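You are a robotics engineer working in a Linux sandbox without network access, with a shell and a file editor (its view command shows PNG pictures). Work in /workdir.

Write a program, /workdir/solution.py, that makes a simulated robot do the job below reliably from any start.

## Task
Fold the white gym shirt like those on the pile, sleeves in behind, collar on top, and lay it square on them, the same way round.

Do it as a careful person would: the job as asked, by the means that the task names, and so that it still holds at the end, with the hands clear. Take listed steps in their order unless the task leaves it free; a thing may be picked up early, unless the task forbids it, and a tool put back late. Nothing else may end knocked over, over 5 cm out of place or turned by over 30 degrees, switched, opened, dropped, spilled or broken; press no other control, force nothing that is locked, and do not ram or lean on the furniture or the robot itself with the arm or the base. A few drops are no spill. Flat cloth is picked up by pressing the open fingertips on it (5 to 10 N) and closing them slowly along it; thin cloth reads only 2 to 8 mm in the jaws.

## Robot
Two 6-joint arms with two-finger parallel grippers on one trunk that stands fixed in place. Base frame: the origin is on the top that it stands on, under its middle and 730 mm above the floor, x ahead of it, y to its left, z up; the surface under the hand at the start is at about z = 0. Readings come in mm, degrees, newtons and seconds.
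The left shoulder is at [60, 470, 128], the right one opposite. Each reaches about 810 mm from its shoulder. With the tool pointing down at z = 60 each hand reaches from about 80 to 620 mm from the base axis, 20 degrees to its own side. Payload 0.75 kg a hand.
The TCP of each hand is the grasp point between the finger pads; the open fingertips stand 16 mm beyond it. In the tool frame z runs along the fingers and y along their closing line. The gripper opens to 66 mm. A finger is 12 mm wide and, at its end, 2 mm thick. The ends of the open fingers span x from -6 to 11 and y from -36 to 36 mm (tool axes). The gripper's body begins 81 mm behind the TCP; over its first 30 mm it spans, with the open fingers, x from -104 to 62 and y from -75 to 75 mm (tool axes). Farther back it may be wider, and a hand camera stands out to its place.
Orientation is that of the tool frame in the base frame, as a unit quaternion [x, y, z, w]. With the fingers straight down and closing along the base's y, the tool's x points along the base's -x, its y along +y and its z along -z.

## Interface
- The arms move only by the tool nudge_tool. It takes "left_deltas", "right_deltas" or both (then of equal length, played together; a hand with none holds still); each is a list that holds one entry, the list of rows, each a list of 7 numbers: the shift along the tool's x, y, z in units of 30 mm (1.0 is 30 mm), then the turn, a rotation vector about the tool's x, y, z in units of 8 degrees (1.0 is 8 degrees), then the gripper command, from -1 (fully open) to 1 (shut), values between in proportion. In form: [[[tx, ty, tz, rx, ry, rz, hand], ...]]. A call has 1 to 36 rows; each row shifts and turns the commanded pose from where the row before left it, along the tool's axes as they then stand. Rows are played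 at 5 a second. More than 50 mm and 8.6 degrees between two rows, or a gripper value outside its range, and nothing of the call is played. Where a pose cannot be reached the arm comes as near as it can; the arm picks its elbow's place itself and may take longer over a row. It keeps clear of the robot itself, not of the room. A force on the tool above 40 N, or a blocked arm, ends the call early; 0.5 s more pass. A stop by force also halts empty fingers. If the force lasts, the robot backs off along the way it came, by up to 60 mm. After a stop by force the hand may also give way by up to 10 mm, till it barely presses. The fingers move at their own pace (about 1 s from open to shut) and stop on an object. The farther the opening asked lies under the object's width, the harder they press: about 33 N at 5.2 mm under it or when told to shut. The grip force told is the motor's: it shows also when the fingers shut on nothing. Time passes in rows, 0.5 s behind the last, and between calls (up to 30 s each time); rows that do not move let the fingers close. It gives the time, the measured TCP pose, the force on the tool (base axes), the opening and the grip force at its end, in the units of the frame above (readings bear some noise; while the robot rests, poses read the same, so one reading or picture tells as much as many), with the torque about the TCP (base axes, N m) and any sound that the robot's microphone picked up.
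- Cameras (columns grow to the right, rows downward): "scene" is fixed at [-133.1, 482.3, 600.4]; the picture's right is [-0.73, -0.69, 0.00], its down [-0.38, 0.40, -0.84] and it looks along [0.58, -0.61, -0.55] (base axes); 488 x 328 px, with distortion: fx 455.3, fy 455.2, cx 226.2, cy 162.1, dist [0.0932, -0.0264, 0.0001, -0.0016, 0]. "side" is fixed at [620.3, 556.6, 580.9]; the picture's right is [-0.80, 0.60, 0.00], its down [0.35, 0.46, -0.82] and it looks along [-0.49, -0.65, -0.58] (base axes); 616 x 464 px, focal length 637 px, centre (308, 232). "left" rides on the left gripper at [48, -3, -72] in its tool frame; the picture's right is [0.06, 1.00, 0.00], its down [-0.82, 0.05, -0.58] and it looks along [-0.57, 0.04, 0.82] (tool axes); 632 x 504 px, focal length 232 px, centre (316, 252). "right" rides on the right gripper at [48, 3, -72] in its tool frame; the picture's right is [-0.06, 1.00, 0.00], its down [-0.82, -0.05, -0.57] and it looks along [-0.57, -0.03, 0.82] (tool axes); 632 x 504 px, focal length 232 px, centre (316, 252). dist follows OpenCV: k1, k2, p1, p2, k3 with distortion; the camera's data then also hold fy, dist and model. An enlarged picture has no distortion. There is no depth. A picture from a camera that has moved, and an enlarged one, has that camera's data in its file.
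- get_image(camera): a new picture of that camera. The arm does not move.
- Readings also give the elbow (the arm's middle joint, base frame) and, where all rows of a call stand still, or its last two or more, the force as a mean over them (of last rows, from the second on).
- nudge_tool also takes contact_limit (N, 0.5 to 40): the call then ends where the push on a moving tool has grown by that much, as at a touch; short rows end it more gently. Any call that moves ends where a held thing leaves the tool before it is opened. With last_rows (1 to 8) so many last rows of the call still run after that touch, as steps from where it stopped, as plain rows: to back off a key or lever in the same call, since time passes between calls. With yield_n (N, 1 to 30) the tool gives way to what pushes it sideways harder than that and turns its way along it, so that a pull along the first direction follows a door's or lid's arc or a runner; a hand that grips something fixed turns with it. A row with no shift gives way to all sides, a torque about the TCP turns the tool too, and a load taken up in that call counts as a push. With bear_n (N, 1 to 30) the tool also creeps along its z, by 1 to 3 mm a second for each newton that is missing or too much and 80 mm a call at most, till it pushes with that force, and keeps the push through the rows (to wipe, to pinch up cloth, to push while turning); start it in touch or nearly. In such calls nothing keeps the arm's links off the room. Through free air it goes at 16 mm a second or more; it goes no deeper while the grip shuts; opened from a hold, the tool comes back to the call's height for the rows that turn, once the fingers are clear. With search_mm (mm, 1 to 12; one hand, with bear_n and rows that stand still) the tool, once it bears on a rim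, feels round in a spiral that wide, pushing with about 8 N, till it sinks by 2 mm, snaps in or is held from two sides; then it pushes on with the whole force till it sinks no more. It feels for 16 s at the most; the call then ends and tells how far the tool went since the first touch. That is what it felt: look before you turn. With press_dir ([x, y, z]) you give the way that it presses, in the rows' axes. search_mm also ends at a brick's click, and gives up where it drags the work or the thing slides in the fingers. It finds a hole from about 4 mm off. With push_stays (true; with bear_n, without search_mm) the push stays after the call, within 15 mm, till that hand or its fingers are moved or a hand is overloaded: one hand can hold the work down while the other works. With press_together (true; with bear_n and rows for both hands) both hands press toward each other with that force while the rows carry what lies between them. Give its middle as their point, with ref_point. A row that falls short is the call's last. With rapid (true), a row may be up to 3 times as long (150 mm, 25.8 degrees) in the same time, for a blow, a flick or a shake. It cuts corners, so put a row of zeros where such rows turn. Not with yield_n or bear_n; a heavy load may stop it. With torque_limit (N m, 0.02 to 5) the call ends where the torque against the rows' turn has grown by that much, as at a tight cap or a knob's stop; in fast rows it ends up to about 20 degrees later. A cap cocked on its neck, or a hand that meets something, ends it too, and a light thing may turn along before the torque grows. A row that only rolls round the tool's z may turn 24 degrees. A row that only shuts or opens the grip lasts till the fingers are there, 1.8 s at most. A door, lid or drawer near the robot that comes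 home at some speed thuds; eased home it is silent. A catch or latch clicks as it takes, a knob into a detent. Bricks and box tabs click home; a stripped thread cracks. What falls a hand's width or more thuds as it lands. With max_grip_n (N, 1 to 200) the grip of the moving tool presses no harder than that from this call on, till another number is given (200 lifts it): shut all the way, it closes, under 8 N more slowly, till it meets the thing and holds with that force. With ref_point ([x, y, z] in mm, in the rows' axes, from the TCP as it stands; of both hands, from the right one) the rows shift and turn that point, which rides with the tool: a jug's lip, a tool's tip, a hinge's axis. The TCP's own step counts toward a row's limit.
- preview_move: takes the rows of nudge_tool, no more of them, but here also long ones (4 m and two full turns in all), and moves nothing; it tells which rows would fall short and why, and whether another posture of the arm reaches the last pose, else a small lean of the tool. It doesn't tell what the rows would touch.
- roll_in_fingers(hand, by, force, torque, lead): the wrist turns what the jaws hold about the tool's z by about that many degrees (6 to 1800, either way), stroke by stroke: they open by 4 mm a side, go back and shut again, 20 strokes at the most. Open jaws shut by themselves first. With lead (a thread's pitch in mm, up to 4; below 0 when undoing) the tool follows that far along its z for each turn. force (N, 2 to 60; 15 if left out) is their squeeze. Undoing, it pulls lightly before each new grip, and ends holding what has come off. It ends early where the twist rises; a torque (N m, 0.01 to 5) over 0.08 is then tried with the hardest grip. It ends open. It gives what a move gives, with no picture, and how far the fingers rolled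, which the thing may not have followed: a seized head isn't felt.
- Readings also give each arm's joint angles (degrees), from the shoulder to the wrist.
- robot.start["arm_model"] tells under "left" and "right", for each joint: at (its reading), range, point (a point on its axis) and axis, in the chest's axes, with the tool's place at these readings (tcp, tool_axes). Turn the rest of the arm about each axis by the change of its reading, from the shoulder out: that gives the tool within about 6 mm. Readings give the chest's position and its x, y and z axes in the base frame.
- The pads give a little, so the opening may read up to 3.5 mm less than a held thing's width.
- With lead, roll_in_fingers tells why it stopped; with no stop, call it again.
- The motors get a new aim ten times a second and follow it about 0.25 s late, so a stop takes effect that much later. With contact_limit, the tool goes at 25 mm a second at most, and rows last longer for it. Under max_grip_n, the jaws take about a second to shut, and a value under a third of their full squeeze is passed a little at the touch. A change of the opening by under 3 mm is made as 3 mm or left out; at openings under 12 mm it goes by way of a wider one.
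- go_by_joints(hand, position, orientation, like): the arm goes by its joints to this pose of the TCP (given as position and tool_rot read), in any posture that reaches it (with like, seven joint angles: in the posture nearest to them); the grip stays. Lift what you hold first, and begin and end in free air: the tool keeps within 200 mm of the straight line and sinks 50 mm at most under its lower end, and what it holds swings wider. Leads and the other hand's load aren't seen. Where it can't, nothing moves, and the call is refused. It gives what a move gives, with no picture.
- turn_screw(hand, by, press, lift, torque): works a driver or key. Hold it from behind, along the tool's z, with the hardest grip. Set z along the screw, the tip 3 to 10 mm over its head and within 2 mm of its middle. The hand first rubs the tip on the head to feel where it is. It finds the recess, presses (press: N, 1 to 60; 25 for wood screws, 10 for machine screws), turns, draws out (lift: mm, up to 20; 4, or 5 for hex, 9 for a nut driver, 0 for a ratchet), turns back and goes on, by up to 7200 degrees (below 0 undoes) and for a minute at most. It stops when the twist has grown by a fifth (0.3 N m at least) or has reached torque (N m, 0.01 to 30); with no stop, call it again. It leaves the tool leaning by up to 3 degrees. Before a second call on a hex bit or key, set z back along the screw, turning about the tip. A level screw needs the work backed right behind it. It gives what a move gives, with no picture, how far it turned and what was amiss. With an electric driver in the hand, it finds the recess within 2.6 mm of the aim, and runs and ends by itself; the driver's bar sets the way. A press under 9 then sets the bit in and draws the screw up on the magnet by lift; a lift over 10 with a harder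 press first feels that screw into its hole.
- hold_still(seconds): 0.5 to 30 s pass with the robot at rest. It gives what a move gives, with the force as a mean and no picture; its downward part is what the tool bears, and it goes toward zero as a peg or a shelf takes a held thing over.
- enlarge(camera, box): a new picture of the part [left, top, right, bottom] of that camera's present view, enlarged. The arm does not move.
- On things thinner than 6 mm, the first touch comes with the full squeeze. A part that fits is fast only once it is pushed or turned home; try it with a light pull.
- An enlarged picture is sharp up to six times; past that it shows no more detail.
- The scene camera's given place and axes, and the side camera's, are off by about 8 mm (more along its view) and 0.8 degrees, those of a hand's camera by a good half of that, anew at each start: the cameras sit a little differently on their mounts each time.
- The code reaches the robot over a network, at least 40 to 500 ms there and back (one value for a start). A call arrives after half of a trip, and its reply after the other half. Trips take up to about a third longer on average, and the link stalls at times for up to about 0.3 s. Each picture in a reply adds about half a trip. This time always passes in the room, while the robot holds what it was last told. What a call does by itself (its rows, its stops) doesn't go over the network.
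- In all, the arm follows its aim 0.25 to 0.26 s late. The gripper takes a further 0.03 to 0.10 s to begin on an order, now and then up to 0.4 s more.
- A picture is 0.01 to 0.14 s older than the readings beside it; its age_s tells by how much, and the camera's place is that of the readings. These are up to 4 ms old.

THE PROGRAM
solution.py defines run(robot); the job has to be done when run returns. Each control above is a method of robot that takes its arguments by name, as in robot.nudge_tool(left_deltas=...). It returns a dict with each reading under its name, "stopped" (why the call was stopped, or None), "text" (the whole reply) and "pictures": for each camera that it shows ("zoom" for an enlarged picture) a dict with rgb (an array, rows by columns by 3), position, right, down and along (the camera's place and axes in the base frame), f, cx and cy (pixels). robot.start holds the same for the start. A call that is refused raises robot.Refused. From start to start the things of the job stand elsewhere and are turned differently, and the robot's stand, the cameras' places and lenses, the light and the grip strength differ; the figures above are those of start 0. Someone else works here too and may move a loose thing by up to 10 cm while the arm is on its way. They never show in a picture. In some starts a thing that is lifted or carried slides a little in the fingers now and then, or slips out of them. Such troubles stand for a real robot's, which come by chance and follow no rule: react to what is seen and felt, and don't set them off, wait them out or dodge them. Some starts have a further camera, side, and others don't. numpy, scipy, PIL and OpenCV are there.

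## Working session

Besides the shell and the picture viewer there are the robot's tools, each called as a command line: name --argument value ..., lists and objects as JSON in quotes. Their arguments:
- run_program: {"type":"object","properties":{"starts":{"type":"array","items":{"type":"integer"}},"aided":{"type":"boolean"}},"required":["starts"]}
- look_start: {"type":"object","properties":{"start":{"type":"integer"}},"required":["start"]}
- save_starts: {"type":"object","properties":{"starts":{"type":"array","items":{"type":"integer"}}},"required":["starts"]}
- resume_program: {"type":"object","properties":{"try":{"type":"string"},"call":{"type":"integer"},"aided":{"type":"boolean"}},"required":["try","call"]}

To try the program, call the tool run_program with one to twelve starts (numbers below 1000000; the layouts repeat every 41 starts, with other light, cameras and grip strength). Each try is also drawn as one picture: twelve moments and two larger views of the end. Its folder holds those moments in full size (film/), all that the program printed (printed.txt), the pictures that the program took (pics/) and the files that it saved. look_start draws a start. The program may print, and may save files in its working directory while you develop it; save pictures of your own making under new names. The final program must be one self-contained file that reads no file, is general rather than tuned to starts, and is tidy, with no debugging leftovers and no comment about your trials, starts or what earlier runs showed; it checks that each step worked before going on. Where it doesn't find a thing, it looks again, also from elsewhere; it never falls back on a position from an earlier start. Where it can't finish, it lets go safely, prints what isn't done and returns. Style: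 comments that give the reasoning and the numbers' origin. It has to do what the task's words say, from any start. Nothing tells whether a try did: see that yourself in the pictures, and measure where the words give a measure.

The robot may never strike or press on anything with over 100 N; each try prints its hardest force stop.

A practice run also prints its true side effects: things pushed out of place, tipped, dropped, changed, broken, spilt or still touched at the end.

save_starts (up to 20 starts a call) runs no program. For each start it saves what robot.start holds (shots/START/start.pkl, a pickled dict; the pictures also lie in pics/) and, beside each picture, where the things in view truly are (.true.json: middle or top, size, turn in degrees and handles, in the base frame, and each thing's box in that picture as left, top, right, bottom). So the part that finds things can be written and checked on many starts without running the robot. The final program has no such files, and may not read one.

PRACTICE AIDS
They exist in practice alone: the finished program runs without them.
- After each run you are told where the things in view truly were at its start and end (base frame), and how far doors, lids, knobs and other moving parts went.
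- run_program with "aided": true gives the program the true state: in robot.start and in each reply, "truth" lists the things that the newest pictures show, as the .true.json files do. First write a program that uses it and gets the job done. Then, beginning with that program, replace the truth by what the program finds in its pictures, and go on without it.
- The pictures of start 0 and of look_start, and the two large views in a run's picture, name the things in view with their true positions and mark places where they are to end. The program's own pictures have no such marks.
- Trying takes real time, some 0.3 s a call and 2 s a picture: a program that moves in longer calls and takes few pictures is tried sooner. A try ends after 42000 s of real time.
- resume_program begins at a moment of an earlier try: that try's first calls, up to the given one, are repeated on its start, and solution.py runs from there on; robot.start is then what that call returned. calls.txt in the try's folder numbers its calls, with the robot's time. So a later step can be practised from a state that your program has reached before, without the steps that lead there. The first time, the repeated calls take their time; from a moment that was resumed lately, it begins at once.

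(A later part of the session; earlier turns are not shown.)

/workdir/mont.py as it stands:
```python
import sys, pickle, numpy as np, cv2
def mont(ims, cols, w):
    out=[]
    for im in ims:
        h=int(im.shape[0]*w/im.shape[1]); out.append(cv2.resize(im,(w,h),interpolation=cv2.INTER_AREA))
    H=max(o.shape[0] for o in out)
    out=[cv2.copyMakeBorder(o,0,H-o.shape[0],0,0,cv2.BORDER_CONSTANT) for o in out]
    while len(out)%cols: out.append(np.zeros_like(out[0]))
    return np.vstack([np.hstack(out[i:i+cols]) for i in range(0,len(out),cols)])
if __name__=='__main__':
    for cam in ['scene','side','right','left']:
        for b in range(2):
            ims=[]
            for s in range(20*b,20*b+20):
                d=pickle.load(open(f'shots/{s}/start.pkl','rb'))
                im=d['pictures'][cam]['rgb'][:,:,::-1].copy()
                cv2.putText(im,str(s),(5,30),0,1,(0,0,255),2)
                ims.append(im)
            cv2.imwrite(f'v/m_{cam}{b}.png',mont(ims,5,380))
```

```bash
cd /workdir && sed -n 343,375p p4_job.py; for s in 40007 211732 332269; do echo "=== $s"; awk '/^beside|^lack/{f=1} f' runs/039_start$s/log.txt | cut -c1-230 | tail -70; done
```

```text
    def crease(self, k):
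        """How far from the middle, at hem and shoulder, a side is to be folded to give the pile's width.

        The second side makes up for half of what the first is off: width and a centred collar count alike."""
        wanted, other = np.full(2, self.size[1] / 2 + 2), self.sides[1 - k]
        return wanted if other is None else wanted + (wanted - other) / 2

    def turn_in(self, k, grips, correct):
        """Folds points of one side over its crease."""
        sign, crease, top = (1, -1)[k], self.crease(k), self.half[NAPE, 0]
        # The sleeve lands 20 mm short of its mirror image, for its long flap rounds and pulls at the crease.
        landings = {h: (u, sign * (2 * np.interp(u, (0, top), crease) + (20 if h == "left" else 0)) - v)
                    for h, (u, v) in grips.items()}
        up = self.fold(grips, landings, sign * 90, SIDE_ARC, correct)
        if self.sides[k] is None:
            self.radius += 2.5
        self.sides[k] = crease
        self.look(up, [k])

    def fold_side(self, k):
        """Folds the left (0) or right (1) side of the shirt, which lies face down, onto its back.

        For that the shirt lies across the robot's front, the collar to the left."""
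        needs = [(self.side_grips(j)[h], self.arms[h].shoulder, 240, 550)
                 for j in (0, 1) for h in HANDS if self.sides[j] is None]
        self.slide(90, needs, {"left": (self.half[NAPE, 0] - 60, 135), "right": (35, -10)}, 200)
        self.turn_in(k, self.side_grips(k), (1, 1))

    def stray(self, k):
        """The outermost point of what the views show outside the crease of a folded side, or None."""
        sign, top = (1, -1)[k], self.half[NAPE, 0]
        cloth, table = votes(self.views, CLOTH_Z)
        white = ndimage.binary_opening((cloth > 0.5) & (table < 0.5) & (self.table.height == 0), np.ones((3, 3)))
=== 40007
  #85 nudge_tool rows=5 {'bear_n': 4.0} t=137.0 (+1.8) wall=2408
      r tip [485.1   1.7   9.3] err [ 4.9  5.7 -4.3] rot [ 0.7 -0.7  0.1] F [-5.8 -8.9  6.2] w 58.0
  #86 nudge_tool rows=20 {'bear_n': 4.0} t=141.8 (+4.8) wall=2629
      r tip [ 371.2 -314.     7.1] err [ 3.9  7.7 -2.2] rot [0.2 0.1 0.5] F [5.6 4.5 4.5] w 57.7
  #87 nudge_tool rows=12 {} t=145.0 (+3.2) wall=2682
      r tip [ 278.1 -275.8  241.6] err [-0.7 -4.6 -8.3] rot [-0.9  0.9 -0.2] F [-0.6 -0.8 -4. ] w 66.0
  #88 pic right [[469, -334, 15], [424, -403, 9], [423, -299, 8], [392, -372, 13]] [482.0, -363.0, 2.0] 31.0
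measure [ 384.  -332.6  -33.3] [218.  199.2] -> [ 391.  -321.1  -32.6  220.2  199.6] borne 0.95
  #89 nudge_tool rows=13 {} t=148.9 (+3.9) wall=2692
      r tip [ 174.7 -187.4  296.3] err [-3.  -2.3  6.2] rot [ 0.5 -1.3 -0.6] F [-1.2 -4.8 -4.2] w 66.0
  #90 pic right [[469, -334, 15], [424, -403, 9], [423, -299, 8], [392, -372, 13]] [482.0, -363.0, 2.0] 31.0
pile [ 172.7 -193.7  -30.3] -> [ 172.6 -193.9  -30.3]
lack -286.5304273158587
beside [1.6 0.4] -2.318398151801574
R beside shirt c [242.   0.] 11.0 corners [[146, 97, 21], [140, -90, 13], [354, -90, 10], [340, 100, 1]] top 31.0 neck [352.  10.] 2.0
R beside pile 31.0 [-4. -2.] turn 0.3
R beside pile 10.0 [ 3. -8.] turn -1.7
  #91 nudge_tool rows=8 {} t=151.7 (+2.8) wall=2699
      r tip [ 306.4 -255.6   82.8] err [1.5 6.8 5.8] rot [0.4 0.  0.6] F [0.2 0.5 2.8] w 35.9
  #92 pic right [[469, -334, 15], [424, -403, 9], [423, -299, 8], [392, -372, 13]] [482.0, -363.0, 2.0] 31.0
   hover right [-4.4 -5.6] 0.77
  #93 nudge_tool rows=3 {} t=153.5 (+1.8) wall=2707
      r tip [ 304.3 -261.6   21.1] err [-0.1  0.5 -0.9] rot [0.4 0.  0. ] F [-0.5  1.6  2.3] w 35.9
  #94 nudge_tool rows=5 {'bear_n': 7.0} t=155.2 (+1.7) wall=2751
      r tip [ 304.9 -262.2    5.9] err [  0.5  -0.5 -15.2] rot [0. 0. 0.] F [1.1 1.3 2.8] w 35.9
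  #95 nudge_tool rows=6 {'bear_n': 7.0} t=157.2 (+2.0) wall=2816
      r tip [ 317.1 -271.4    2.8] err [-2.9  0.5 -3.2] rot [ 0.1 -0.4 -0.1] F [-7.4 -2.9 12.8] w 3.4
PINCH {'right': 3.4}
  #96 nudge_tool rows=3 {} t=158.6 (+1.4) wall=2858
      r tip [ 306.6 -270.8   68.7] err [ -0.2  -5.5 -16.2] rot [-1.5  1.8  0. ] F [-1.1 -1.  -4.4] w 3.1
  #97 nudge_tool rows=11 {} t=161.5 (+2.9) wall=2929
      r tip [ 130.8 -159.1   79.7] err [ 6.2 -0.1  7.7] rot [ 0.6 -1.5 -0.1] F [ 0.9 -6.  -2. ] w 3.1
R pull shirt c [40.  8.] 50.0 corners [[-62, 87, 54], [-53, -79, 52], [119, -93, 10], [132, 101, 36]] top 92.0 neck [136.  22.] 2.0
R pull pile 31.0 [-42.  -3.] turn 3.3
R pull pile 10.0 [-25.  -6.] turn 1.3
  #98 pic right [[298, -220, 15], [256, -287, 11], [255, -191, 48], [227, -264, 47]] [300.0, -243.0, 2.0] 92.0
overhang 2 42 [40.9 42.1 42.6]
  #99 preview_move rows=2 {} t=0.0 (+-161.5) wall=2945
nearest -103.12277819222015 -12 24
  #100 nudge_tool rows=6 {} t=164.2 (+2.7) wall=2989
      r tip [  68.6 -124.8   57.3] err [-2.3  2.9 -4.7] rot [-0.9 -0.7  0.3] F [0.2 5.7 0.5] w 3.1
  #101 nudge_tool rows=1 {} t=165.1 (+0.9) wall=3010
      r tip [  84.1 -136.3   53.7] err [-2.4  0.4 -0.3] rot [-0.1  0.7  0.1] F [1.3 6.1 0.6] w 3.1
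  #102 nudge_tool rows=10 {} t=168.1 (+3.0) wall=3046
      r tip [ 140.2 -171.2  292.6] err [-1.1 -7.1  2.4] rot [1.5 0.1 0.1] F [-1.3 -5.2 -4.5] w 66.0
  #103 pic right [[246, -180, 28], [210, -246, 26], [198, -152, 53], [174, -225, 57]] [243.0, -198.0, 12.0] 74.0
overhang 0 38 [-16.4  -9.3  10.1]
overhang 0 38 [-16.4  -9.3  10.1]
short 10.111708709436435
R laid shirt c [15. 12.] 49.0 corners [[-93, 87, 55], [-71, -87, 51], [131, -58, 30], [93, 120, 26]] top 74.0 neck [105.  32.] 12.0
R laid pile 31.0 [-41.  -7.] turn 9.3
R laid pile 10.0 [-21.  -9.] turn 7.3
no shove
overhang 0 38 [-16.4  -9.3  10.1]
overhang 1 41 [ 6.5 16.7 22.1]
overhang 2 13 [-18.8  24.4  27.5]
overhang 3 59 [-12.9  -2.    6.1]
  #104 nudge_tool rows=12 {} t=171.7 (+3.6) wall=3058
      l tip [198.4 267.  171.4] err [ 2.2 -0.3  1.4] rot [0.3 0.1 0. ] F [ 4.7 -0.9  1.4] w 66.0
      r tip [ 143.9 -164.4  290.7] err [ 2.6 -0.3  0.7] rot [-0.1 -0.2 -0.5] F [-0.6 -6.  -3.8] w 66.0
  #105 pic left
  #106 pic right [[246, -180, 28], [210, -246, 26], [198, -152, 53], [174, -225, 57]] [243.0, -198.0, 12.0] 74.0
R end shirt c [15. 12.] 49.0 corners [[-93, 87, 55], [-71, -87, 51], [131, -58, 30], [93, 120, 26]] top 74.0 neck [105.  32.] 12.0
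R end pile 31.0 [-41.  -7.] turn 9.3
R end pile 10.0 [-21.  -9.] turn 7.3
Not done: leaving it square on the pile, and what follows it: it reaches 28 mm past an edge of the pile
  #107 nudge_tool rows=13 {} t=176.0 (+4.3) wall=3072
      l tip [296.6 331.3 219.7] err [-3.4  1.4 -0.3] rot [-0.7 -0.2  0.2] F [-2.4  3.1 -3.3] w 66.0
      r tip [ 300.8 -326.6  256.9] err [ 0.8  3.4 -3. ] rot [-0.3  1.3  0.3] F [3.2 3.6 3.9] w 66.0
END t=176 wall=3072
=== 211732
   hover right [-1.2 -2.5] 0.63
  #87 nudge_tool rows=3 {} t=131.6 (+1.6) wall=2222
      r tip [476.2 -33.4  15.8] err [-4.4 -0.8 -5.8] rot [-0.8  0.6  0.1] F [-6.8 -7.1  1.1] w 57.6
  #88 nudge_tool rows=5 {'bear_n': 4.0} t=133.2 (+1.6) wall=2283
      r tip [480.5 -28.9   9.7] err [ 4.5  4.4 -6. ] rot [ 0.7 -0.5 -0.1] F [-7.7 -7.4  5.4] w 57.6
  #89 nudge_tool rows=12 {'bear_n': 4.0} t=136.3 (+3.1) wall=2424
      r tip [ 502.3 -249.9    8. ] err [-0.1  9.4 -1.6] rot [0.8 0.  0. ] F [6.4 4.7 8.9] w 57.6
  #90 nudge_tool rows=11 {} t=139.2 (+2.9) wall=2471
      r tip [ 342.9 -311.1  244.4] err [ 3.8 -4.3 -5.6] rot [-0.9  1.2  0. ] F [3.9 0.9 3.8] w 65.9
  #91 pic right [[570, -174, 10], [599, -259, 9], [523, -187, 12], [545, -261, 9]] [617.0, -189.0, 2.0] 31.0
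measure [ 521.4 -252.7   19.5] [226.4 197.4] -> [ 524.  -243.4   20.6  223.2  194.7] borne 0.94
  #92 nudge_tool rows=13 {} t=142.7 (+3.5) wall=2480
      r tip [ 269.4 -309.9  293. ] err [-4.9 -3.   2.9] rot [ 0.3 -1.4 -0.7] F [-3.  -3.2 -4.9] w 65.9
  #93 pic right [[570, -174, 10], [599, -259, 9], [523, -187, 12], [545, -261, 9]] [617.0, -189.0, 2.0] 31.0
pile [ 277.  -316.5   16.5] -> [ 276.8 -316.2   16.6]
lack -174.12657311683736
beside [ 5.2 -0.9] 3.972103343712689
R beside shirt c [247.   3.] 11.0 corners [[349, 108, 6], [140, 87, 12], [152, -98, 9], [369, -69, 10]] top 31.0 neck [362.  25.] 2.0
R beside pile 31.0 [-1.  2.] turn 0.4
R beside pile 10.0 [11. -2.] turn -2.6
  #94 nudge_tool rows=8 {} t=145.3 (+2.6) wall=2487
      r tip [ 424.2 -273.2   81.9] err [0.  4.6 4.9] rot [-0.  -0.   0.8] F [0.7 0.5 2.4] w 35.9
  #95 pic right [[570, -174, 10], [599, -259, 9], [523, -187, 12], [545, -261, 9]] [617.0, -189.0, 2.0] 31.0
   hover right [-0.8 -4.8] 0.77
  #96 nudge_tool rows=3 {} t=146.9 (+1.6) wall=2496
      r tip [ 422.1 -277.6   22.5] err [0.3 1.1 0.5] rot [0.1 0.2 0.2] F [1.3 0.2 2.6] w 35.9
  #97 nudge_tool rows=5 {'bear_n': 7.0} t=148.6 (+1.7) wall=2544
      r tip [ 422.8 -277.9    6.1] err [  0.8  -0.6 -16.3] rot [-0.  -0.4 -0.3] F [0.7 0.4 3.1] w 35.9
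  #98 nudge_tool rows=6 {'bear_n': 7.0} t=150.4 (+1.8) wall=2606
      r tip [ 437.8 -270.1    4.1] err [-1.7  1.4 -1.9] rot [ 0.5 -0.1  0.2] F [-7.  -3.2 11.9] w 3.2
PINCH {'right': 3.2}
  #99 nudge_tool rows=3 {} t=151.7 (+1.3) wall=2646
      r tip [ 428.2 -275.7   66.1] err [  1.9  -2.2 -18.9] rot [-0.9  1.6 -0.1] F [ 5.5  2.9 -1.2] w 3.2
  #100 nudge_tool rows=12 {} t=154.8 (+3.1) wall=2757
      r tip [ 219.1 -324.9   75.6] err [2.  2.8 7.3] rot [ 0.3 -1.2 -0.4] F [ 4.4  3.5 -1.2] w 3.2
R pull shirt c [38.  6.] 53.0 corners [[145, 85, 21], [-52, 94, 57], [-65, -75, 56], [143, -75, 35]] top 90.0 neck [124.   7.] 2.0
R pull pile 32.0 [-36.   2.] turn 4.4
R pull pile 11.0 [-4. -4.] turn 0.4
  #101 pic right [[375, -236, 17], [391, -319, 25], [331, -239, 52], [340, -317, 53]] [392.0, -270.0, 2.0] 89.0
overhang 2 26 [34.7 35.8 36.9]
  #102 preview_move rows=2 {} t=0.0 (+-154.8) wall=2777
nearest -104.61961679517954 0 0
  #103 nudge_tool rows=3 {} t=156.5 (+1.7) wall=2829
      r tip [ 141.  -350.9   62.5] err [ 0.4 -0.5  0.4] rot [ 0.3 -0.9  0.2] F [ 3.5  4.6 -0.8] w 3.2
  #104 nudge_tool rows=1 {} t=157.4 (+0.9) wall=2860
      r tip [ 152.1 -351.1   52.7] err [-5.8 -5.5 -1.4] rot [-0.4  0.5  0.2] F [-3.8 -4.4  2.1] w 3.2
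  #105 nudge_tool rows=10 {} t=160.4 (+3.0) wall=2937
      r tip [ 240.3 -314.7  287.5] err [ 0.7  2.2 -2.3] rot [ 0.5  0.4 -0.1] F [-2.7 -2.8 -4.3] w 65.7
  #106 pic right [[301, -254, 51], [320, -339, 50], [249, -264, 53], [262, -342, 51]] [336.0, -281.0, 43.0] 77.0
overhang 0 31 [-5.6 -0.2  8.1]
overhang 0 31 [-5.6 -0.2  8.1]
short 8.1353315612986
R laid shirt c [-9.  6.] 53.0 corners [[96, 100, 55], [-110, 89, 47], [-105, -83, 52], [104, -74, 57]] top 77.0 neck [103.  17.] 43.0
R laid pile 31.0 [-2.  3.] turn 5.4
R laid pile 10.0 [30. -3.] turn 2.4
no shove
overhang 0 31 [-5.6 -0.2  8.1]
overhang 1 36 [ 5.4 10.4 14.3]
overhang 2 21 [-2.8  0.1  1.1]
overhang 3 60 [-6.   2.7  4.8]
  #107 nudge_tool rows=12 {} t=163.8 (+3.4) wall=2997
      l tip [303.4 115.7 176.4] err [1.  2.1 6.5] rot [ 0.  -0.8  0.2] F [0.4 1.5 1.6] w 65.9
      r tip [ 241.6 -316.2  291.6] err [2.1 0.7 1.7] rot [-0.1  0.4 -0.2] F [-2.5 -1.5 -4. ] w 65.7
  #108 pic left
  #109 pic right [[301, -254, 51], [320, -339, 50], [249, -264, 53], [262, -342, 51]] [336.0, -281.0, 43.0] 77.0
R end shirt c [-9.  6.] 53.0 corners [[96, 100, 55], [-110, 89, 47], [-105, -83, 52], [104, -74, 57]] top 77.0 neck [103.  17.] 43.0
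R end pile 31.0 [-2.  3.] turn 5.4
R end pile 10.0 [30. -3.] turn 2.4
The shirt lies folded on the pile.
END t=164 wall=3008
=== 332269
  #83 pic right [[559, 41, 9], [555, -48, 9], [522, 50, 9], [511, -45, 16]] [601.0, -7.0, 2.0] 34.0
   hover right [-2.7 -0. ] 0.69
  #84 nudge_tool rows=3 {} t=121.9 (+1.4) wall=2022
      r tip [469.2 -16.   14.6] err [-4.1 -2.5 -7. ] rot [-0.8  0.2  0.1] F [-7.2 -8.2  0.8] w 58.0
  #85 nudge_tool rows=5 {'bear_n': 4.0} t=123.5 (+1.6) wall=2087
      r tip [474.  -11.    7.3] err [ 4.8  5.  -7.2] rot [ 0.5 -0.3 -0. ] F [-7.1 -8.8  4.4] w 58.0
  #86 nudge_tool rows=25 {'bear_n': 4.0} t=129.1 (+5.6) wall=2359
      r tip [ 568.9 -407.3    3.5] err [ 3.4 10.3 -3.7] rot [1.  0.2 0.4] F [9.  5.2 7.7] w 57.7
  #87 nudge_tool rows=10 {} t=131.7 (+2.6) wall=2403
      r tip [ 399.8 -403.7  246.7] err [ 3.5 -5.1 -3.3] rot [-0.4  1.4 -0.5] F [5.6 0.7 3.1] w 66.1
  #88 pic right [[664, -367, 9], [647, -454, 9], [628, -353, 9], [603, -445, 15]] [698.0, -421.0, 2.0] 35.0
measure [ 585.1 -420.8   -9.7] [222.8 194.1] -> [ 587.1 -410.9  -10.   219.9  191.9] borne 0.99
  #89 nudge_tool rows=14 {} t=135.4 (+3.7) wall=2412
      r tip [ 325.1 -367.3  292.8] err [-7.4 -1.7  2.7] rot [-0.3 -1.3 -0.5] F [-5.7 -2.7 -4.9] w 66.1
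  #90 pic right [[664, -367, 9], [647, -454, 9], [628, -353, 9], [603, -445, 15]] [698.0, -421.0, 2.0] 35.0
pile [ 331.3 -375.5   -6.7] -> [ 331.1 -375.5   -6.7]
lack -109.25140405990786
beside [ 7.7 -5.4] -3.313656766129185
R beside shirt c [251.   4.] 11.0 corners [[156, 97, 22], [148, -86, 10], [368, -87, 14], [361, 95, 4]] top 35.0 neck [370.  -3.] 2.0
R beside pile 31.0 [-1.  4.] turn 0.7
R beside pile 10.0 [10. -8.] turn -1.3
  #91 nudge_tool rows=8 {} t=137.8 (+2.4) wall=2419
      r tip [ 487.4 -385.    83. ] err [2.  5.  6.1] rot [ 0.3 -0.4  0.8] F [ 1.9 -0.6  2.5] w 36.0
  #92 pic right [[664, -367, 9], [647, -454, 9], [628, -353, 9], [603, -445, 15]] [698.0, -421.0, 2.0] 35.0
   hover right [-1.2 -2.8] 0.78
  #93 nudge_tool rows=3 {} t=139.3 (+1.5) wall=2424
      r tip [ 484.7 -387.    23.3] err [0.1 2.8 1.3] rot [0.3 0.  0.4] F [2.1 0.4 2.9] w 36.0
  #94 nudge_tool rows=5 {'bear_n': 7.0} t=140.9 (+1.6) wall=2466
      r tip [ 484.9 -387.4    6.5] err [  0.5  -0.4 -16.8] rot [-0.1  0.2 -0.2] F [1.1 0.7 2.5] w 36.0
  #95 nudge_tool rows=6 {'bear_n': 7.0} t=142.7 (+1.8) wall=2533
      r tip [ 499.7 -390.1   -0.7] err [-2.9  0.3 -7.3] rot [ 0.   0.2 -0.1] F [-6.8 -0.3 11.2] w 4.1
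PINCH {'right': 4.1}
  #96 nudge_tool rows=4 {} t=144.2 (+1.5) wall=2583
      r tip [ 489.6 -390.2   63.7] err [  2.   -1.4 -21.4] rot [-0.4  1.9 -0.4] F [ 7.2  1.2 -1.2] w 4.1
  #97 nudge_tool rows=11 {} t=147.2 (+3.0) wall=2684
      r tip [ 274.  -361.2   74.7] err [0.5 1.4 6.7] rot [-0.  -1.6 -0.2] F [ 4.9  3.3 -1. ] w 3.8
R pull shirt c [42.  5.] 52.0 corners [[-57, 92, 68], [-51, -84, 57], [146, -82, 34], [140, 94, 30]] top 87.0 neck [133.  -1.] 11.0
R pull pile 31.0 [-21.   4.] turn 2.7
R pull pile 10.0 [ 9. -9.] turn -1.3
  #98 pic right [[460, -339, 26], [445, -426, 37], [426, -326, 50], [403, -416, 59]] [465.0, -392.0, 12.0] 87.0
overhang 2 50 [18.2 19.8 22.8]
  #99 preview_move rows=2 {} t=0.0 (+-147.2) wall=2697
nearest -102.93427248234751 0 0
  #100 nudge_tool rows=3 {} t=148.7 (+1.5) wall=2743
      r tip [ 209.8 -358.2   62.5] err [-0.  -3.   0.5] rot [ 0.1 -1.3  0.5] F [-0.6  0.1 -0.4] w 3.8
  #101 nudge_tool rows=1 {} t=149.5 (+0.8) wall=2772
      r tip [ 222.6 -359.6   51.4] err [-5.2 -2.3 -2.7] rot [-0.4  0.8  0.1] F [-4.6 -2.1  0.1] w 3.8
  #102 nudge_tool rows=10 {} t=152.6 (+3.1) wall=2835
      r tip [ 312.9 -362.6  289.9] err [ 0.4  0.6 -0.1] rot [ 0.6  0.3 -0.2] F [-3.9 -2.1 -5.1] w 65.8
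  #103 pic right [[398, -330, 51], [386, -418, 51], [359, -318, 51], [339, -410, 58]] [421.0, -382.0, 43.0] 79.0
overhang 0 41 [-4.1  1.4  5.6]
overhang 0 41 [-4.1  1.4  5.6]
short 5.631129548124278
R laid shirt c [-3.  4.] 53.0 corners [[-107, 84, 55], [-93, -91, 43], [109, -83, 53], [93, 104, 51]] top 79.0 neck [110.   4.] 43.0
R laid pile 31.0 [-1.  4.] turn 2.7
R laid pile 10.0 [29. -9.] turn -1.3
overhang 0 41 [-4.1  1.4  5.6]
overhang 1 43 [ 0.4  5.4 11.1]
overhang 2 39 [-9.1 -4.3  0.4]
overhang 3 58 [3.6 6.3 8.4]
  #104 nudge_tool rows=12 {} t=155.8 (+3.2) wall=2844
      l tip [368.5  72.3 172.8] err [-2.7  5.6  2.9] rot [ 0.8 -0.   0.4] F [-3.9  3.7 -0.3] w 66.1
      r tip [ 315.1 -363.9  290.8] err [ 2.5 -0.7  0.8] rot [-0.2  0.1 -0.1] F [-3.6 -1.4 -2.7] w 65.8
  #105 pic left
  #106 pic right [[398, -330, 51], [386, -418, 51], [359, -318, 51], [339, -410, 58]] [421.0, -382.0, 43.0] 79.0
R end shirt c [-3.  4.] 53.0 corners [[-107, 84, 55], [-93, -91, 43], [109, -83, 53], [93, 104, 51]] top 79.0 neck [110.   4.] 43.0
R end pile 31.0 [-1.  4.] turn 2.7
R end pile 10.0 [29. -9.] turn -1.3
The shirt lies folded on the pile.
END t=156 wall=2847
```

```bash
cd /workdir && cat sv.py rv.py ob.py pk.py; ls runs/039_start40007 runs/039_start40007/film
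```

```text
# sv.py run start 'n1,n2,..' cols width [crop]   -> v/show.png by call number; start may be a list a+b
import sys,pickle,cv2,numpy as np
from mont import mont
run=sys.argv[1]; ims=[]
for s in sys.argv[2].split('+'):
    st,err,pics=pickle.load(open(f'runs/{run}_start{s}/views.pkl','rb'))
    sel=sys.argv[3].split(',')
    for q in sel:
        if q[0] in 'lrsc' and not q[0].isdigit():
            cam={'l':'left','r':'right','s':'side','c':'scene'}[q[0]]; L=[p for p in pics if p[1]==cam]
            got=eval('L[%s]'%q[1:]) if ':' in q else [L[int(q[1:])]] if -len(L)<=int(q[1:])<len(L) else []
        else: got=[p for p in pics if p[0]==int(q)]
        for n,cam,p,_,_ in got:
            im=cv2.imdecode(p['rgb'],1)[...,::-1].copy()
            if len(sys.argv)>6 and cam in('left','right'): x0,y0,x1,y1=map(int,sys.argv[6].split(',')); im=im[y0:y1,x0:x1].copy()
            cv2.putText(im,f'{s}:{n}{cam[0]}',(3,18),0,0.6,(0,0,255),2); ims.append(im)
cv2.imwrite('v/show.png',mont(ims,int(sys.argv[4]),int(sys.argv[5])))
# rv.py run starts 'sel' cols [z]  -> rectified top views (shirt/pile frame), v/show.png ; sel as in sv.py, suffix @z, p = pile frame
import sys,pickle
exec(''.join(open(f).read() for f in ('p1_core.py','p2_vision.py')))
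from mont import mont
run=sys.argv[1]; ims=[]
for s in sys.argv[2].split('+'):
    st,err,pics=pickle.load(open(f'runs/{run}_start{s}/views.pkl','rb'))
    arms={h:Arm(h,st) for h in HANDS}
    for h in HANDS: arms[h].errors=err[h]
    for q in sys.argv[3].split(','):
        q,z=q.split('@') if '@' in q else (q,'20'); onpile=z.endswith('p'); big=z.endswith('b'); z=float(z.rstrip('pb'))
        if q[0] in 'lr':
            L=[p for p in pics if p[1]=={'l':'left','r':'right'}[q[0]]]; got=[L[int(q[1:])]] if -len(L)<=int(q[1:])<len(L) else []
        else: got=[p for p in pics if p[0]==int(q)]
        if not got: ims.append(np.zeros((340,340,3),np.uint8))
        for n,cam,p,J,T in got:
            rgb=cv2.imdecode(p['rgb'],1); v=View(dict(p,rgb=rgb),arms[cam]); half=J['half']
            if onpile: fr=J['pile']
            elif 'package' in J: fr=J['pose']
            else:
                o=folded_outline(half,J['sides'],J['end']); fr=np.r_[place(J['pose'],(o.min(0)+o.max(0))/2),J['pose'][2]]
            k=1.8 if big else 1.0
            g=np.stack(np.meshgrid(np.arange(170,-170,-1.)*k,np.arange(170,-170,-1.)*k,indexing='ij'),-1)
            im=v.sample(rgb,np.dstack([place(fr,g),np.full(g.shape[:2],z)]))
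            im=np.clip(im*235/np.percentile(im,97),0,255).astype(np.uint8)[...,::-1].copy()
            a,b=int(114.5/k),int(94.5/k)
            if not big: cv2.rectangle(im,(170-b,170-a),(170+b,170+a),(0,200,0),1)
            for t in T:
                for c in t['own_corners']+[t['neck']]:
                    u=unplace(fr,c[:2])/k; cv2.circle(im,(int(170-u[1]),int(170-u[0])),2,(0,0,255),-1)
            cv2.putText(im,f'{s}:{n}{cam[0]}',(3,14),0,0.5,(0,255,255),1); ims.append(im)
cv2.imwrite('v/show.png',mont(ims,int(sys.argv[4]),int(sys.argv[5]) if len(sys.argv)>5 else 340))
# ob.py RUN a+b cols : oblique final views (left hand's last picture), cropped about the pile
import sys,pickle
exec(''.join(open(f).read() for f in ('p1_core.py','p2_vision.py')))
from mont import mont
ims=[]
for s in sys.argv[2].split('+'):
    st,err,pics=pickle.load(open(f'runs/{sys.argv[1]}_start{s}/views.pkl','rb'))
    arm=Arm('left',st); arm.errors=err['left']
    n,cam,p,J,T=[q for q in pics if q[1]=='left'][-1]
    rgb=cv2.imdecode(p['rgb'],1); v=View(dict(p,rgb=rgb),arm); pos=v.camera()[0]; c=at_height(J['pile'],40)
    a=(c-pos)/np.linalg.norm(c-pos); r=np.cross(a,UP); r/=np.linalg.norm(r); d=np.cross(a,r)
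    g=np.meshgrid(np.arange(-170,170,.8),np.arange(-100,100,.8))
    im=v.sample(rgb,c+g[0][...,None]*r+g[1][...,None]*d); im=np.clip(im*235/np.percentile(im,97),0,255).astype(np.uint8)[...,::-1].copy()
    cv2.putText(im,s,(3,14),0,0.5,(0,255,255),1); ims.append(im)
k=int(sys.argv[3]); ims+=[ims[0]*0]*(-len(ims)%k)
cv2.imwrite('v/show.png',np.vstack([np.hstack(ims[i:i+k]) for i in range(0,len(ims),k)]))
# pk.py RUN starts  -> rectified package: after fold, after iron, after slide, at end
import sys,pickle,re
exec(''.join(open(f).read() for f in ('p1_core.py','p2_vision.py')))
from mont import mont
run=sys.argv[1]; ims=[]
for s in sys.argv[2].split('+'):
    st,err,pics=pickle.load(open(f'runs/{run}_start{s}/views.pkl','rb'))
    arms={h:Arm(h,st) for h in HANDS}
    for h in HANDS: arms[h].errors=err[h]
    L=open(f'runs/{run}_start{s}/log.txt').read().split('\n'); ms=[]; last=None
    for l in L:
        m=re.match(r'\s+#(\d+) pic right',l)
        if m: last=int(m.group(1))
        if l.startswith('measure') and l.count('[')==3: ms.append((last,np.array(re.findall(r'\[([^\]]*)\]',l)[2].split(),float)[:3]))
        if l.startswith('PINCH') and ms: break
    sel=[(n,fr,20) for n,fr in (ms[:2]+ms[-1:])]
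    R=[p for p in pics if p[1]=='right']; sel.append((R[-1][0],R[-1][3]['pile'],58))
    sel=[sel[int(k)] for k in sys.argv[3]] if len(ms)>2 else sel[-1:]*len(sys.argv[3])
    for n,fr,z in sel:
        n,cam,p,J,T=[p for p in pics if p[0]==n][0]
        rgb=cv2.imdecode(p['rgb'],1); v=View(dict(p,rgb=rgb),arms[cam])
        g=np.stack(np.meshgrid(np.arange(150,-150,-1.),np.arange(135,-135,-1.),indexing='ij'),-1)
        im=v.sample(rgb,np.dstack([place(fr,g),np.full(g.shape[:2],z)]))
        im=np.clip(im*235./np.percentile(im,97),0,255)/255; im=(255*im**1.6).astype(np.uint8)[...,::-1].copy()
        cv2.rectangle(im,(135-94,150-114),(135+94,150+114),(0,200,0),1)
        cv2.putText(im,f'{s}:{n}',(3,14),0,0.5,(0,255,255),1); ims.append(im)
cv2.imwrite('v/show.png',mont(ims,int(sys.argv[4]),270))
runs/039_start40007:
calls.txt
film
film.png
log.txt
pics
printed.txt
solution.py
views.pkl

runs/039_start40007/film:
00_0s.png
01_12s.png
02_27s.png
03_50s.png
04_62s.png
05_74s.png
06_90s.png
07_102s.png
08_121s.png
09_145s.png
10_162s.png
11_176s.png
```

```bash
cd /workdir && python3 sv.py 039 40007+211732 'r-4,r-3,r-2' 3 560 && for s in 153130 211732 332269 335595 344196 40007 482713 626596 70708 713140; do echo "== $s $(head -1 runs/039_start$s/log.txt)"; grep -E "^R (beside|pull|end) pile" runs/039_start$s/log.txt | cut -c3- | tr '\n' '|'; echo; grep -E "^R end shirt" runs/039_start$s/log.txt | cut -c13-; done
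```

```text
== 153130   #1 nudge_tool rows=9 {} t=2.5 (+2.5) wall=6
beside pile 31.0 [-5.  1.] turn 0.6|beside pile 10.0 [ 3. -9.] turn -1.4|pull pile 31.0 [-8.  1.] turn 1.6|pull pile 10.0 [ 3. -9.] turn -1.4|end pile 31.0 [-8.  1.] turn 1.6|end pile 10.0 [ 3. -9.] turn -1.4|
c [-3.  1.] 54.0 corners [[84, 93, 53], [-107, 87, 60], [-99, -86, 54], [83, -97, 51]] top 89.0 neck [110.   8.] 39.0
== 211732   #1 nudge_tool rows=9 {} t=2.4 (+2.4) wall=6
beside pile 31.0 [-1.  2.] turn 0.4|beside pile 10.0 [11. -2.] turn -2.6|pull pile 32.0 [-36.   2.] turn 4.4|pull pile 11.0 [-4. -4.] turn 0.4|end pile 31.0 [-2.  3.] turn 5.4|end pile 10.0 [30. -3.] turn 2.4|
c [-9.  6.] 53.0 corners [[96, 100, 55], [-110, 89, 47], [-105, -83, 52], [104, -74, 57]] top 77.0 neck [103.  17.] 43.0
== 332269   #1 nudge_tool rows=8 {} t=2.2 (+2.2) wall=5
beside pile 31.0 [-1.  4.] turn 0.7|beside pile 10.0 [10. -8.] turn -1.3|pull pile 31.0 [-21.   4.] turn 2.7|pull pile 10.0 [ 9. -9.] turn -1.3|end pile 31.0 [-1.  4.] turn 2.7|end pile 10.0 [29. -9.] turn -1.3|
c [-3.  4.] 53.0 corners [[-107, 84, 55], [-93, -91, 43], [109, -83, 53], [93, 104, 51]] top 79.0 neck [110.   4.] 43.0
== 335595   #1 nudge_tool rows=7 {} t=2.1 (+2.1) wall=5
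beside pile 31.0 [-7. -4.] turn 0.4|beside pile 10.0 [  2. -10.] turn -2.6|pull pile 31.0 [-15.  -3.] turn 0.4|pull pile 10.0 [ 2. -9.] turn -2.6|end pile 31.0 [-3. -3.] turn 0.4|end pile 10.0 [14. -9.] turn -2.6|
c [-10.   1.] 53.0 corners [[-116, 80, 60], [-100, -92, 57], [95, -87, 52], [85, 102, 61]] top 80.0 neck [99.  5.] 43.0
== 344196   #1 nudge_tool rows=8 {} t=2.2 (+2.2) wall=6
beside pile 31.0 [-6. -3.] turn 0.4|beside pile 10.0 [ 7. -6.] turn -2.6|pull pile 31.0 [-6. -3.] turn 0.4|pull pile 10.0 [ 7. -6.] turn -2.6|end pile 31.0 [-6. -3.] turn 0.4|end pile 10.0 [ 7. -6.] turn -2.6|
c [-13.  -6.] 53.0 corners [[96, 76, 54], [-108, 90, 55], [-115, -81, 60], [70, -121, 48]] top 88.0 neck [ 97. -22.] 43.0
== 40007   #1 nudge_tool rows=9 {} t=2.5 (+2.5) wall=6
beside pile 31.0 [-4. -2.] turn 0.3|beside pile 10.0 [ 3. -8.] turn -1.7|pull pile 31.0 [-42.  -3.] turn 3.3|pull pile 10.0 [-25.  -6.] turn 1.3|end pile 31.0 [-41.  -7.] turn 9.3|end pile 10.0 [-21.  -9.] turn 7.3|
c [15. 12.] 49.0 corners [[-93, 87, 55], [-71, -87, 51], [131, -58, 30], [93, 120, 26]] top 74.0 neck [105.  32.] 12.0
== 482713   #1 nudge_tool rows=7 {} t=2.0 (+2.0) wall=5
beside pile 31.0 [-6.  1.] turn 0.8|beside pile 10.0 [ 8. -1.] turn -2.2|pull pile 31.0 [-6.  1.] turn 0.8|pull pile 10.0 [ 8. -1.] turn -2.2|end pile 31.0 [-6.  1.] turn 0.8|end pile 10.0 [ 8. -1.] turn -2.2|
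c [-18.   1.] 55.0 corners [[79, 98, 54], [-101, 93, 47], [-114, -86, 59], [92, -90, 53]] top 81.0 neck [91.  4.] 48.0
== 626596   #1 nudge_tool rows=9 {} t=2.4 (+2.4) wall=6
beside pile 31.0 [-0.  2.] turn 1.3|beside pile 10.0 [11. -5.] turn -1.7|pull pile 31.0 [-0.  2.] turn 1.3|pull pile 10.0 [11. -5.] turn -1.7|end pile 31.0 [-0.  2.] turn 1.3|end pile 10.0 [11. -5.] turn -1.7|
c [1. 0.] 53.0 corners [[112, 85, 38], [-76, 107, 52], [-104, -82, 54], [71, -118, 32]] top 82.0 neck [102.  12.] 49.0
== 70708   #1 nudge_tool rows=10 {} t=2.6 (+2.6) wall=8
beside pile 31.0 [-2.  8.] turn 1.1|beside pile 10.0 [ 9. -3.] turn -0.9|pull pile 31.0 [-12.   8.] turn 1.1|pull pile 10.0 [ 8. -4.] turn -0.9|end pile 31.0 [-1.  8.] turn 1.1|end pile 10.0 [18. -4.] turn -0.9|
c [-10.   5.] 54.0 corners [[-108, 93, 56], [-109, -79, 45], [93, -97, 49], [93, 101, 53]] top 82.0 neck [102.  -5.] 43.0
== 713140   #1 nudge_tool rows=8 {} t=2.3 (+2.3) wall=5
beside pile 31.0 [1. 1.] turn 1.8|beside pile 10.0 [14. -0.] turn -1.2|pull pile 31.0 [-0.  1.] turn 1.8|pull pile 10.0 [14. -0.] turn -1.2|end pile 31.0 [-0.  1.] turn 1.8|end pile 10.0 [14. -0.] turn -1.2|
c [-2.  1.] 53.0 corners [[105, 88, 69], [-104, 90, 55], [-103, -84, 57], [109, -85, 66]] top 77.0 neck [119.  -0.] 42.0
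```

View /workdir/v/show.png

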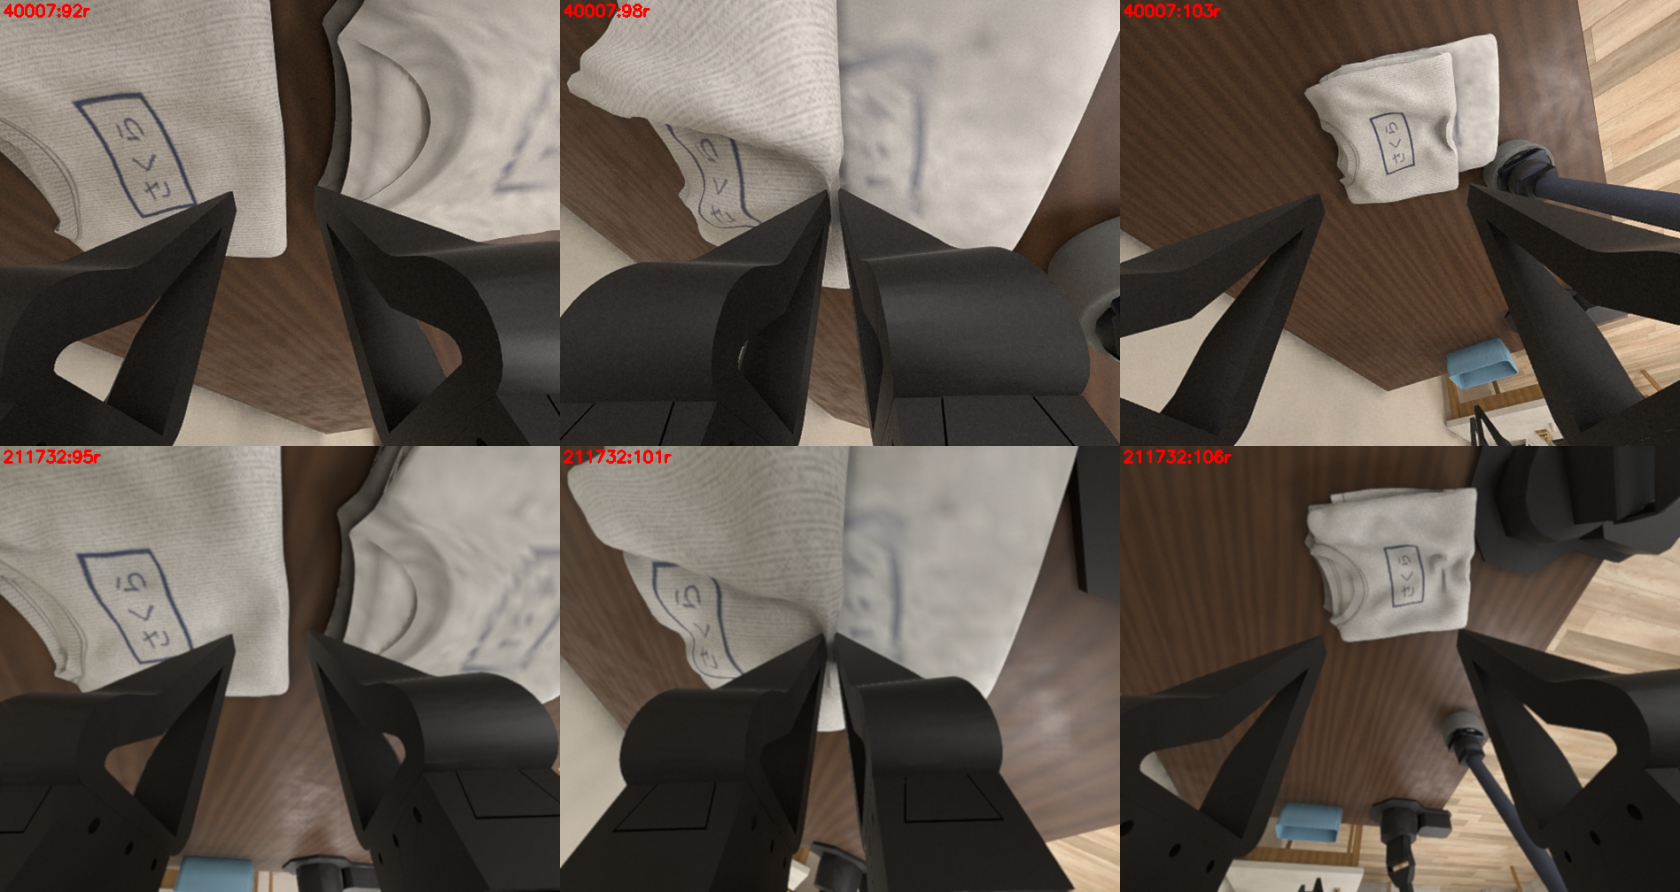

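```bash
cd /workdir && python3 pk.py 039 344196+626596+153130+482713+713140+335595 0123 8 && for s in 344196 626596 482713; do echo "== $s"; grep -E "^(beside|R (beside|pull|laid) shirt|PINCH|nearest|fold|measure)" runs/039_start$s/log.txt | tail -14| cut -c1-200; done
```

```text
== 344196
measure [572.   -0.  180.    5.2  -0.9  87.3  93.1 100.   94. ] -> [569.3 -11.5 176.5  11.7   0.7  89.2  94.5 101.4  94.4] borne 1.00
fold right [160.4 -64.8   2. ] [ 564.2 -100.8   24. ] yaw -89 lean 20 roll 0 +0 slack 7 head 52
fold left [170.1  91.8   2. ] [575.3  77.7  24. ] yaw 89 lean 20 roll 0 +20 slack 9 head 43
PINCH {'right': 3.8, 'left': 3.5}
measure [490.7  -6.6  -3.5] [224.1 191.7] -> [492.6  -2.4  -3.1 216.4 195.9] borne 0.96
measure [492.6  -2.4  -3.1] [216.4 195.9] -> [491.1  -1.7  -0.9 218.5 197.3] borne 0.99
beside [-33.2 364.2] -16.57459139487287
measure [ 626.8 -357.    18.7] [218.5 197.3] -> [ 624.5 -350.6   19.2  215.   194.5] borne 0.86
beside [ 2.8 -7.7] 3.551667510927956
R beside shirt c [239. -14.] 11.0 corners [[344, 84, 2], [137, 76, 19], [145, -106, 28], [350, -108, 14]] top 42.0 neck [356. -11.] 2.0
PINCH {'right': 3.5}
R pull shirt c [29. -9.] 55.0 corners [[138, 73, 44], [-60, 89, 64], [-74, -82, 63], [108, -124, 42]] top 93.0 neck [130. -26.] 29.0
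nearest -100.50998389144524 0 0
R laid shirt c [-13.  -6.] 53.0 corners [[96, 76, 54], [-108, 90, 55], [-115, -81, 60], [70, -121, 48]] top 88.0 neck [ 97. -22.] 43.0
== 626596
measure [588.   24.  175.    7.1  10.5 103.6  91.6  80.7 105.8] -> [581.6   5.8 169.6  14.3  12.6 113.8  91.6  94.5  98.3] borne 0.98
fold right [167.1   4.8   2. ] [560.3 -78.3  24. ] yaw -73 lean 27 roll 0 +0 slack 5 head -1
fold left [198.2 159.7   2. ] [590.   99.2  24. ] yaw 104 lean 21 roll 0 +10 slack 6 head 51
PINCH {'right': 2.7, 'left': 3.1}
measure [496.8  24.8 -10.4] [225.6 192.2] -> [496.8  13.5 -13.5 210.8 215.2] borne 0.94
measure [496.8  13.5 -13.5] [210.8 215.2] -> [492.7   4.  -14.1 212.5 223. ] borne 0.92
beside [77.5 61.9] -34.85228079350833
measure [440.2 -84.9  23.8] [212.5 223. ] -> [442.5 -73.1  22.5 210.9 216.2] borne 0.85
beside [3.8 7.9] 1.815587576520585
R beside shirt c [246.  19.] 11.0 corners [[328, 138, 11], [151, 115, 10], [152, -88, 6], [328, -103, 4]] top 34.0 neck [347.  56.] 3.0
PINCH {'right': 4.3}
R pull shirt c [47. -1.] 54.0 corners [[154, 81, 51], [-27, 105, 52], [-59, -81, 56], [112, -120, 23]] top 92.0 neck [131.  11.] 22.0
nearest -92.43772903846774 0 0
R laid shirt c [1. 0.] 53.0 corners [[112, 85, 38], [-76, 107, 52], [-104, -82, 54], [71, -118, 32]] top 82.0 neck [102.  12.] 49.0
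== 482713
measure [572.   -8.  180.    9.6   7.6  91.9  86.3  98.3  98.6] -> [570.8 -17.1 177.4  13.9  11.5  93.5  86.5 102.1  96. ] borne 0.98
fold right [157.9 -68.8   2. ] [564.1 -98.4  24. ] yaw -89 lean 20 roll 0 +0 slack 5 head 52
fold left [168.6  81.3   2. ] [568.2  74.   24. ] yaw 89 lean 20 roll 0 +20 slack 12 head 43
PINCH {'right': 3.1, 'left': 4.2}
measure [485.4  -8.5  -2.6] [224.9 188.7] -> [490.3 -10.2  -7.2 211.5 201.3] borne 0.94
measure [490.3 -10.2  -7.2] [211.5 201.3] -> [490.2  -9.   -6.4 215.  201.4] borne 0.96
beside [ 25. 325.] -16.62082504122253
measure [ 524.6 -346.2   13.2] [215.  201.4] -> [ 528.2 -338.3   14.3  211.9  194.7] borne 0.95
beside [ 5.5 -5.8] 4.142984407112323
R beside shirt c [239.  -5.] 12.0 corners [[329, 99, 5], [143, 78, 8], [154, -106, 21], [356, -87, 6]] top 40.0 neck [350.   6.] 3.0
PINCH {'right': 6.3}
R pull shirt c [29.  1.] 58.0 corners [[127, 93, 46], [-59, 90, 68], [-69, -86, 59], [134, -92, 46]] top 93.0 neck [130.   1.] 31.0
nearest -92.92941290668324 0 0
R laid shirt c [-18.   1.] 55.0 corners [[79, 98, 54], [-101, 93, 47], [-114, -86, 59], [92, -90, 53]] top 81.0 neck [91.  4.] 48.0
```

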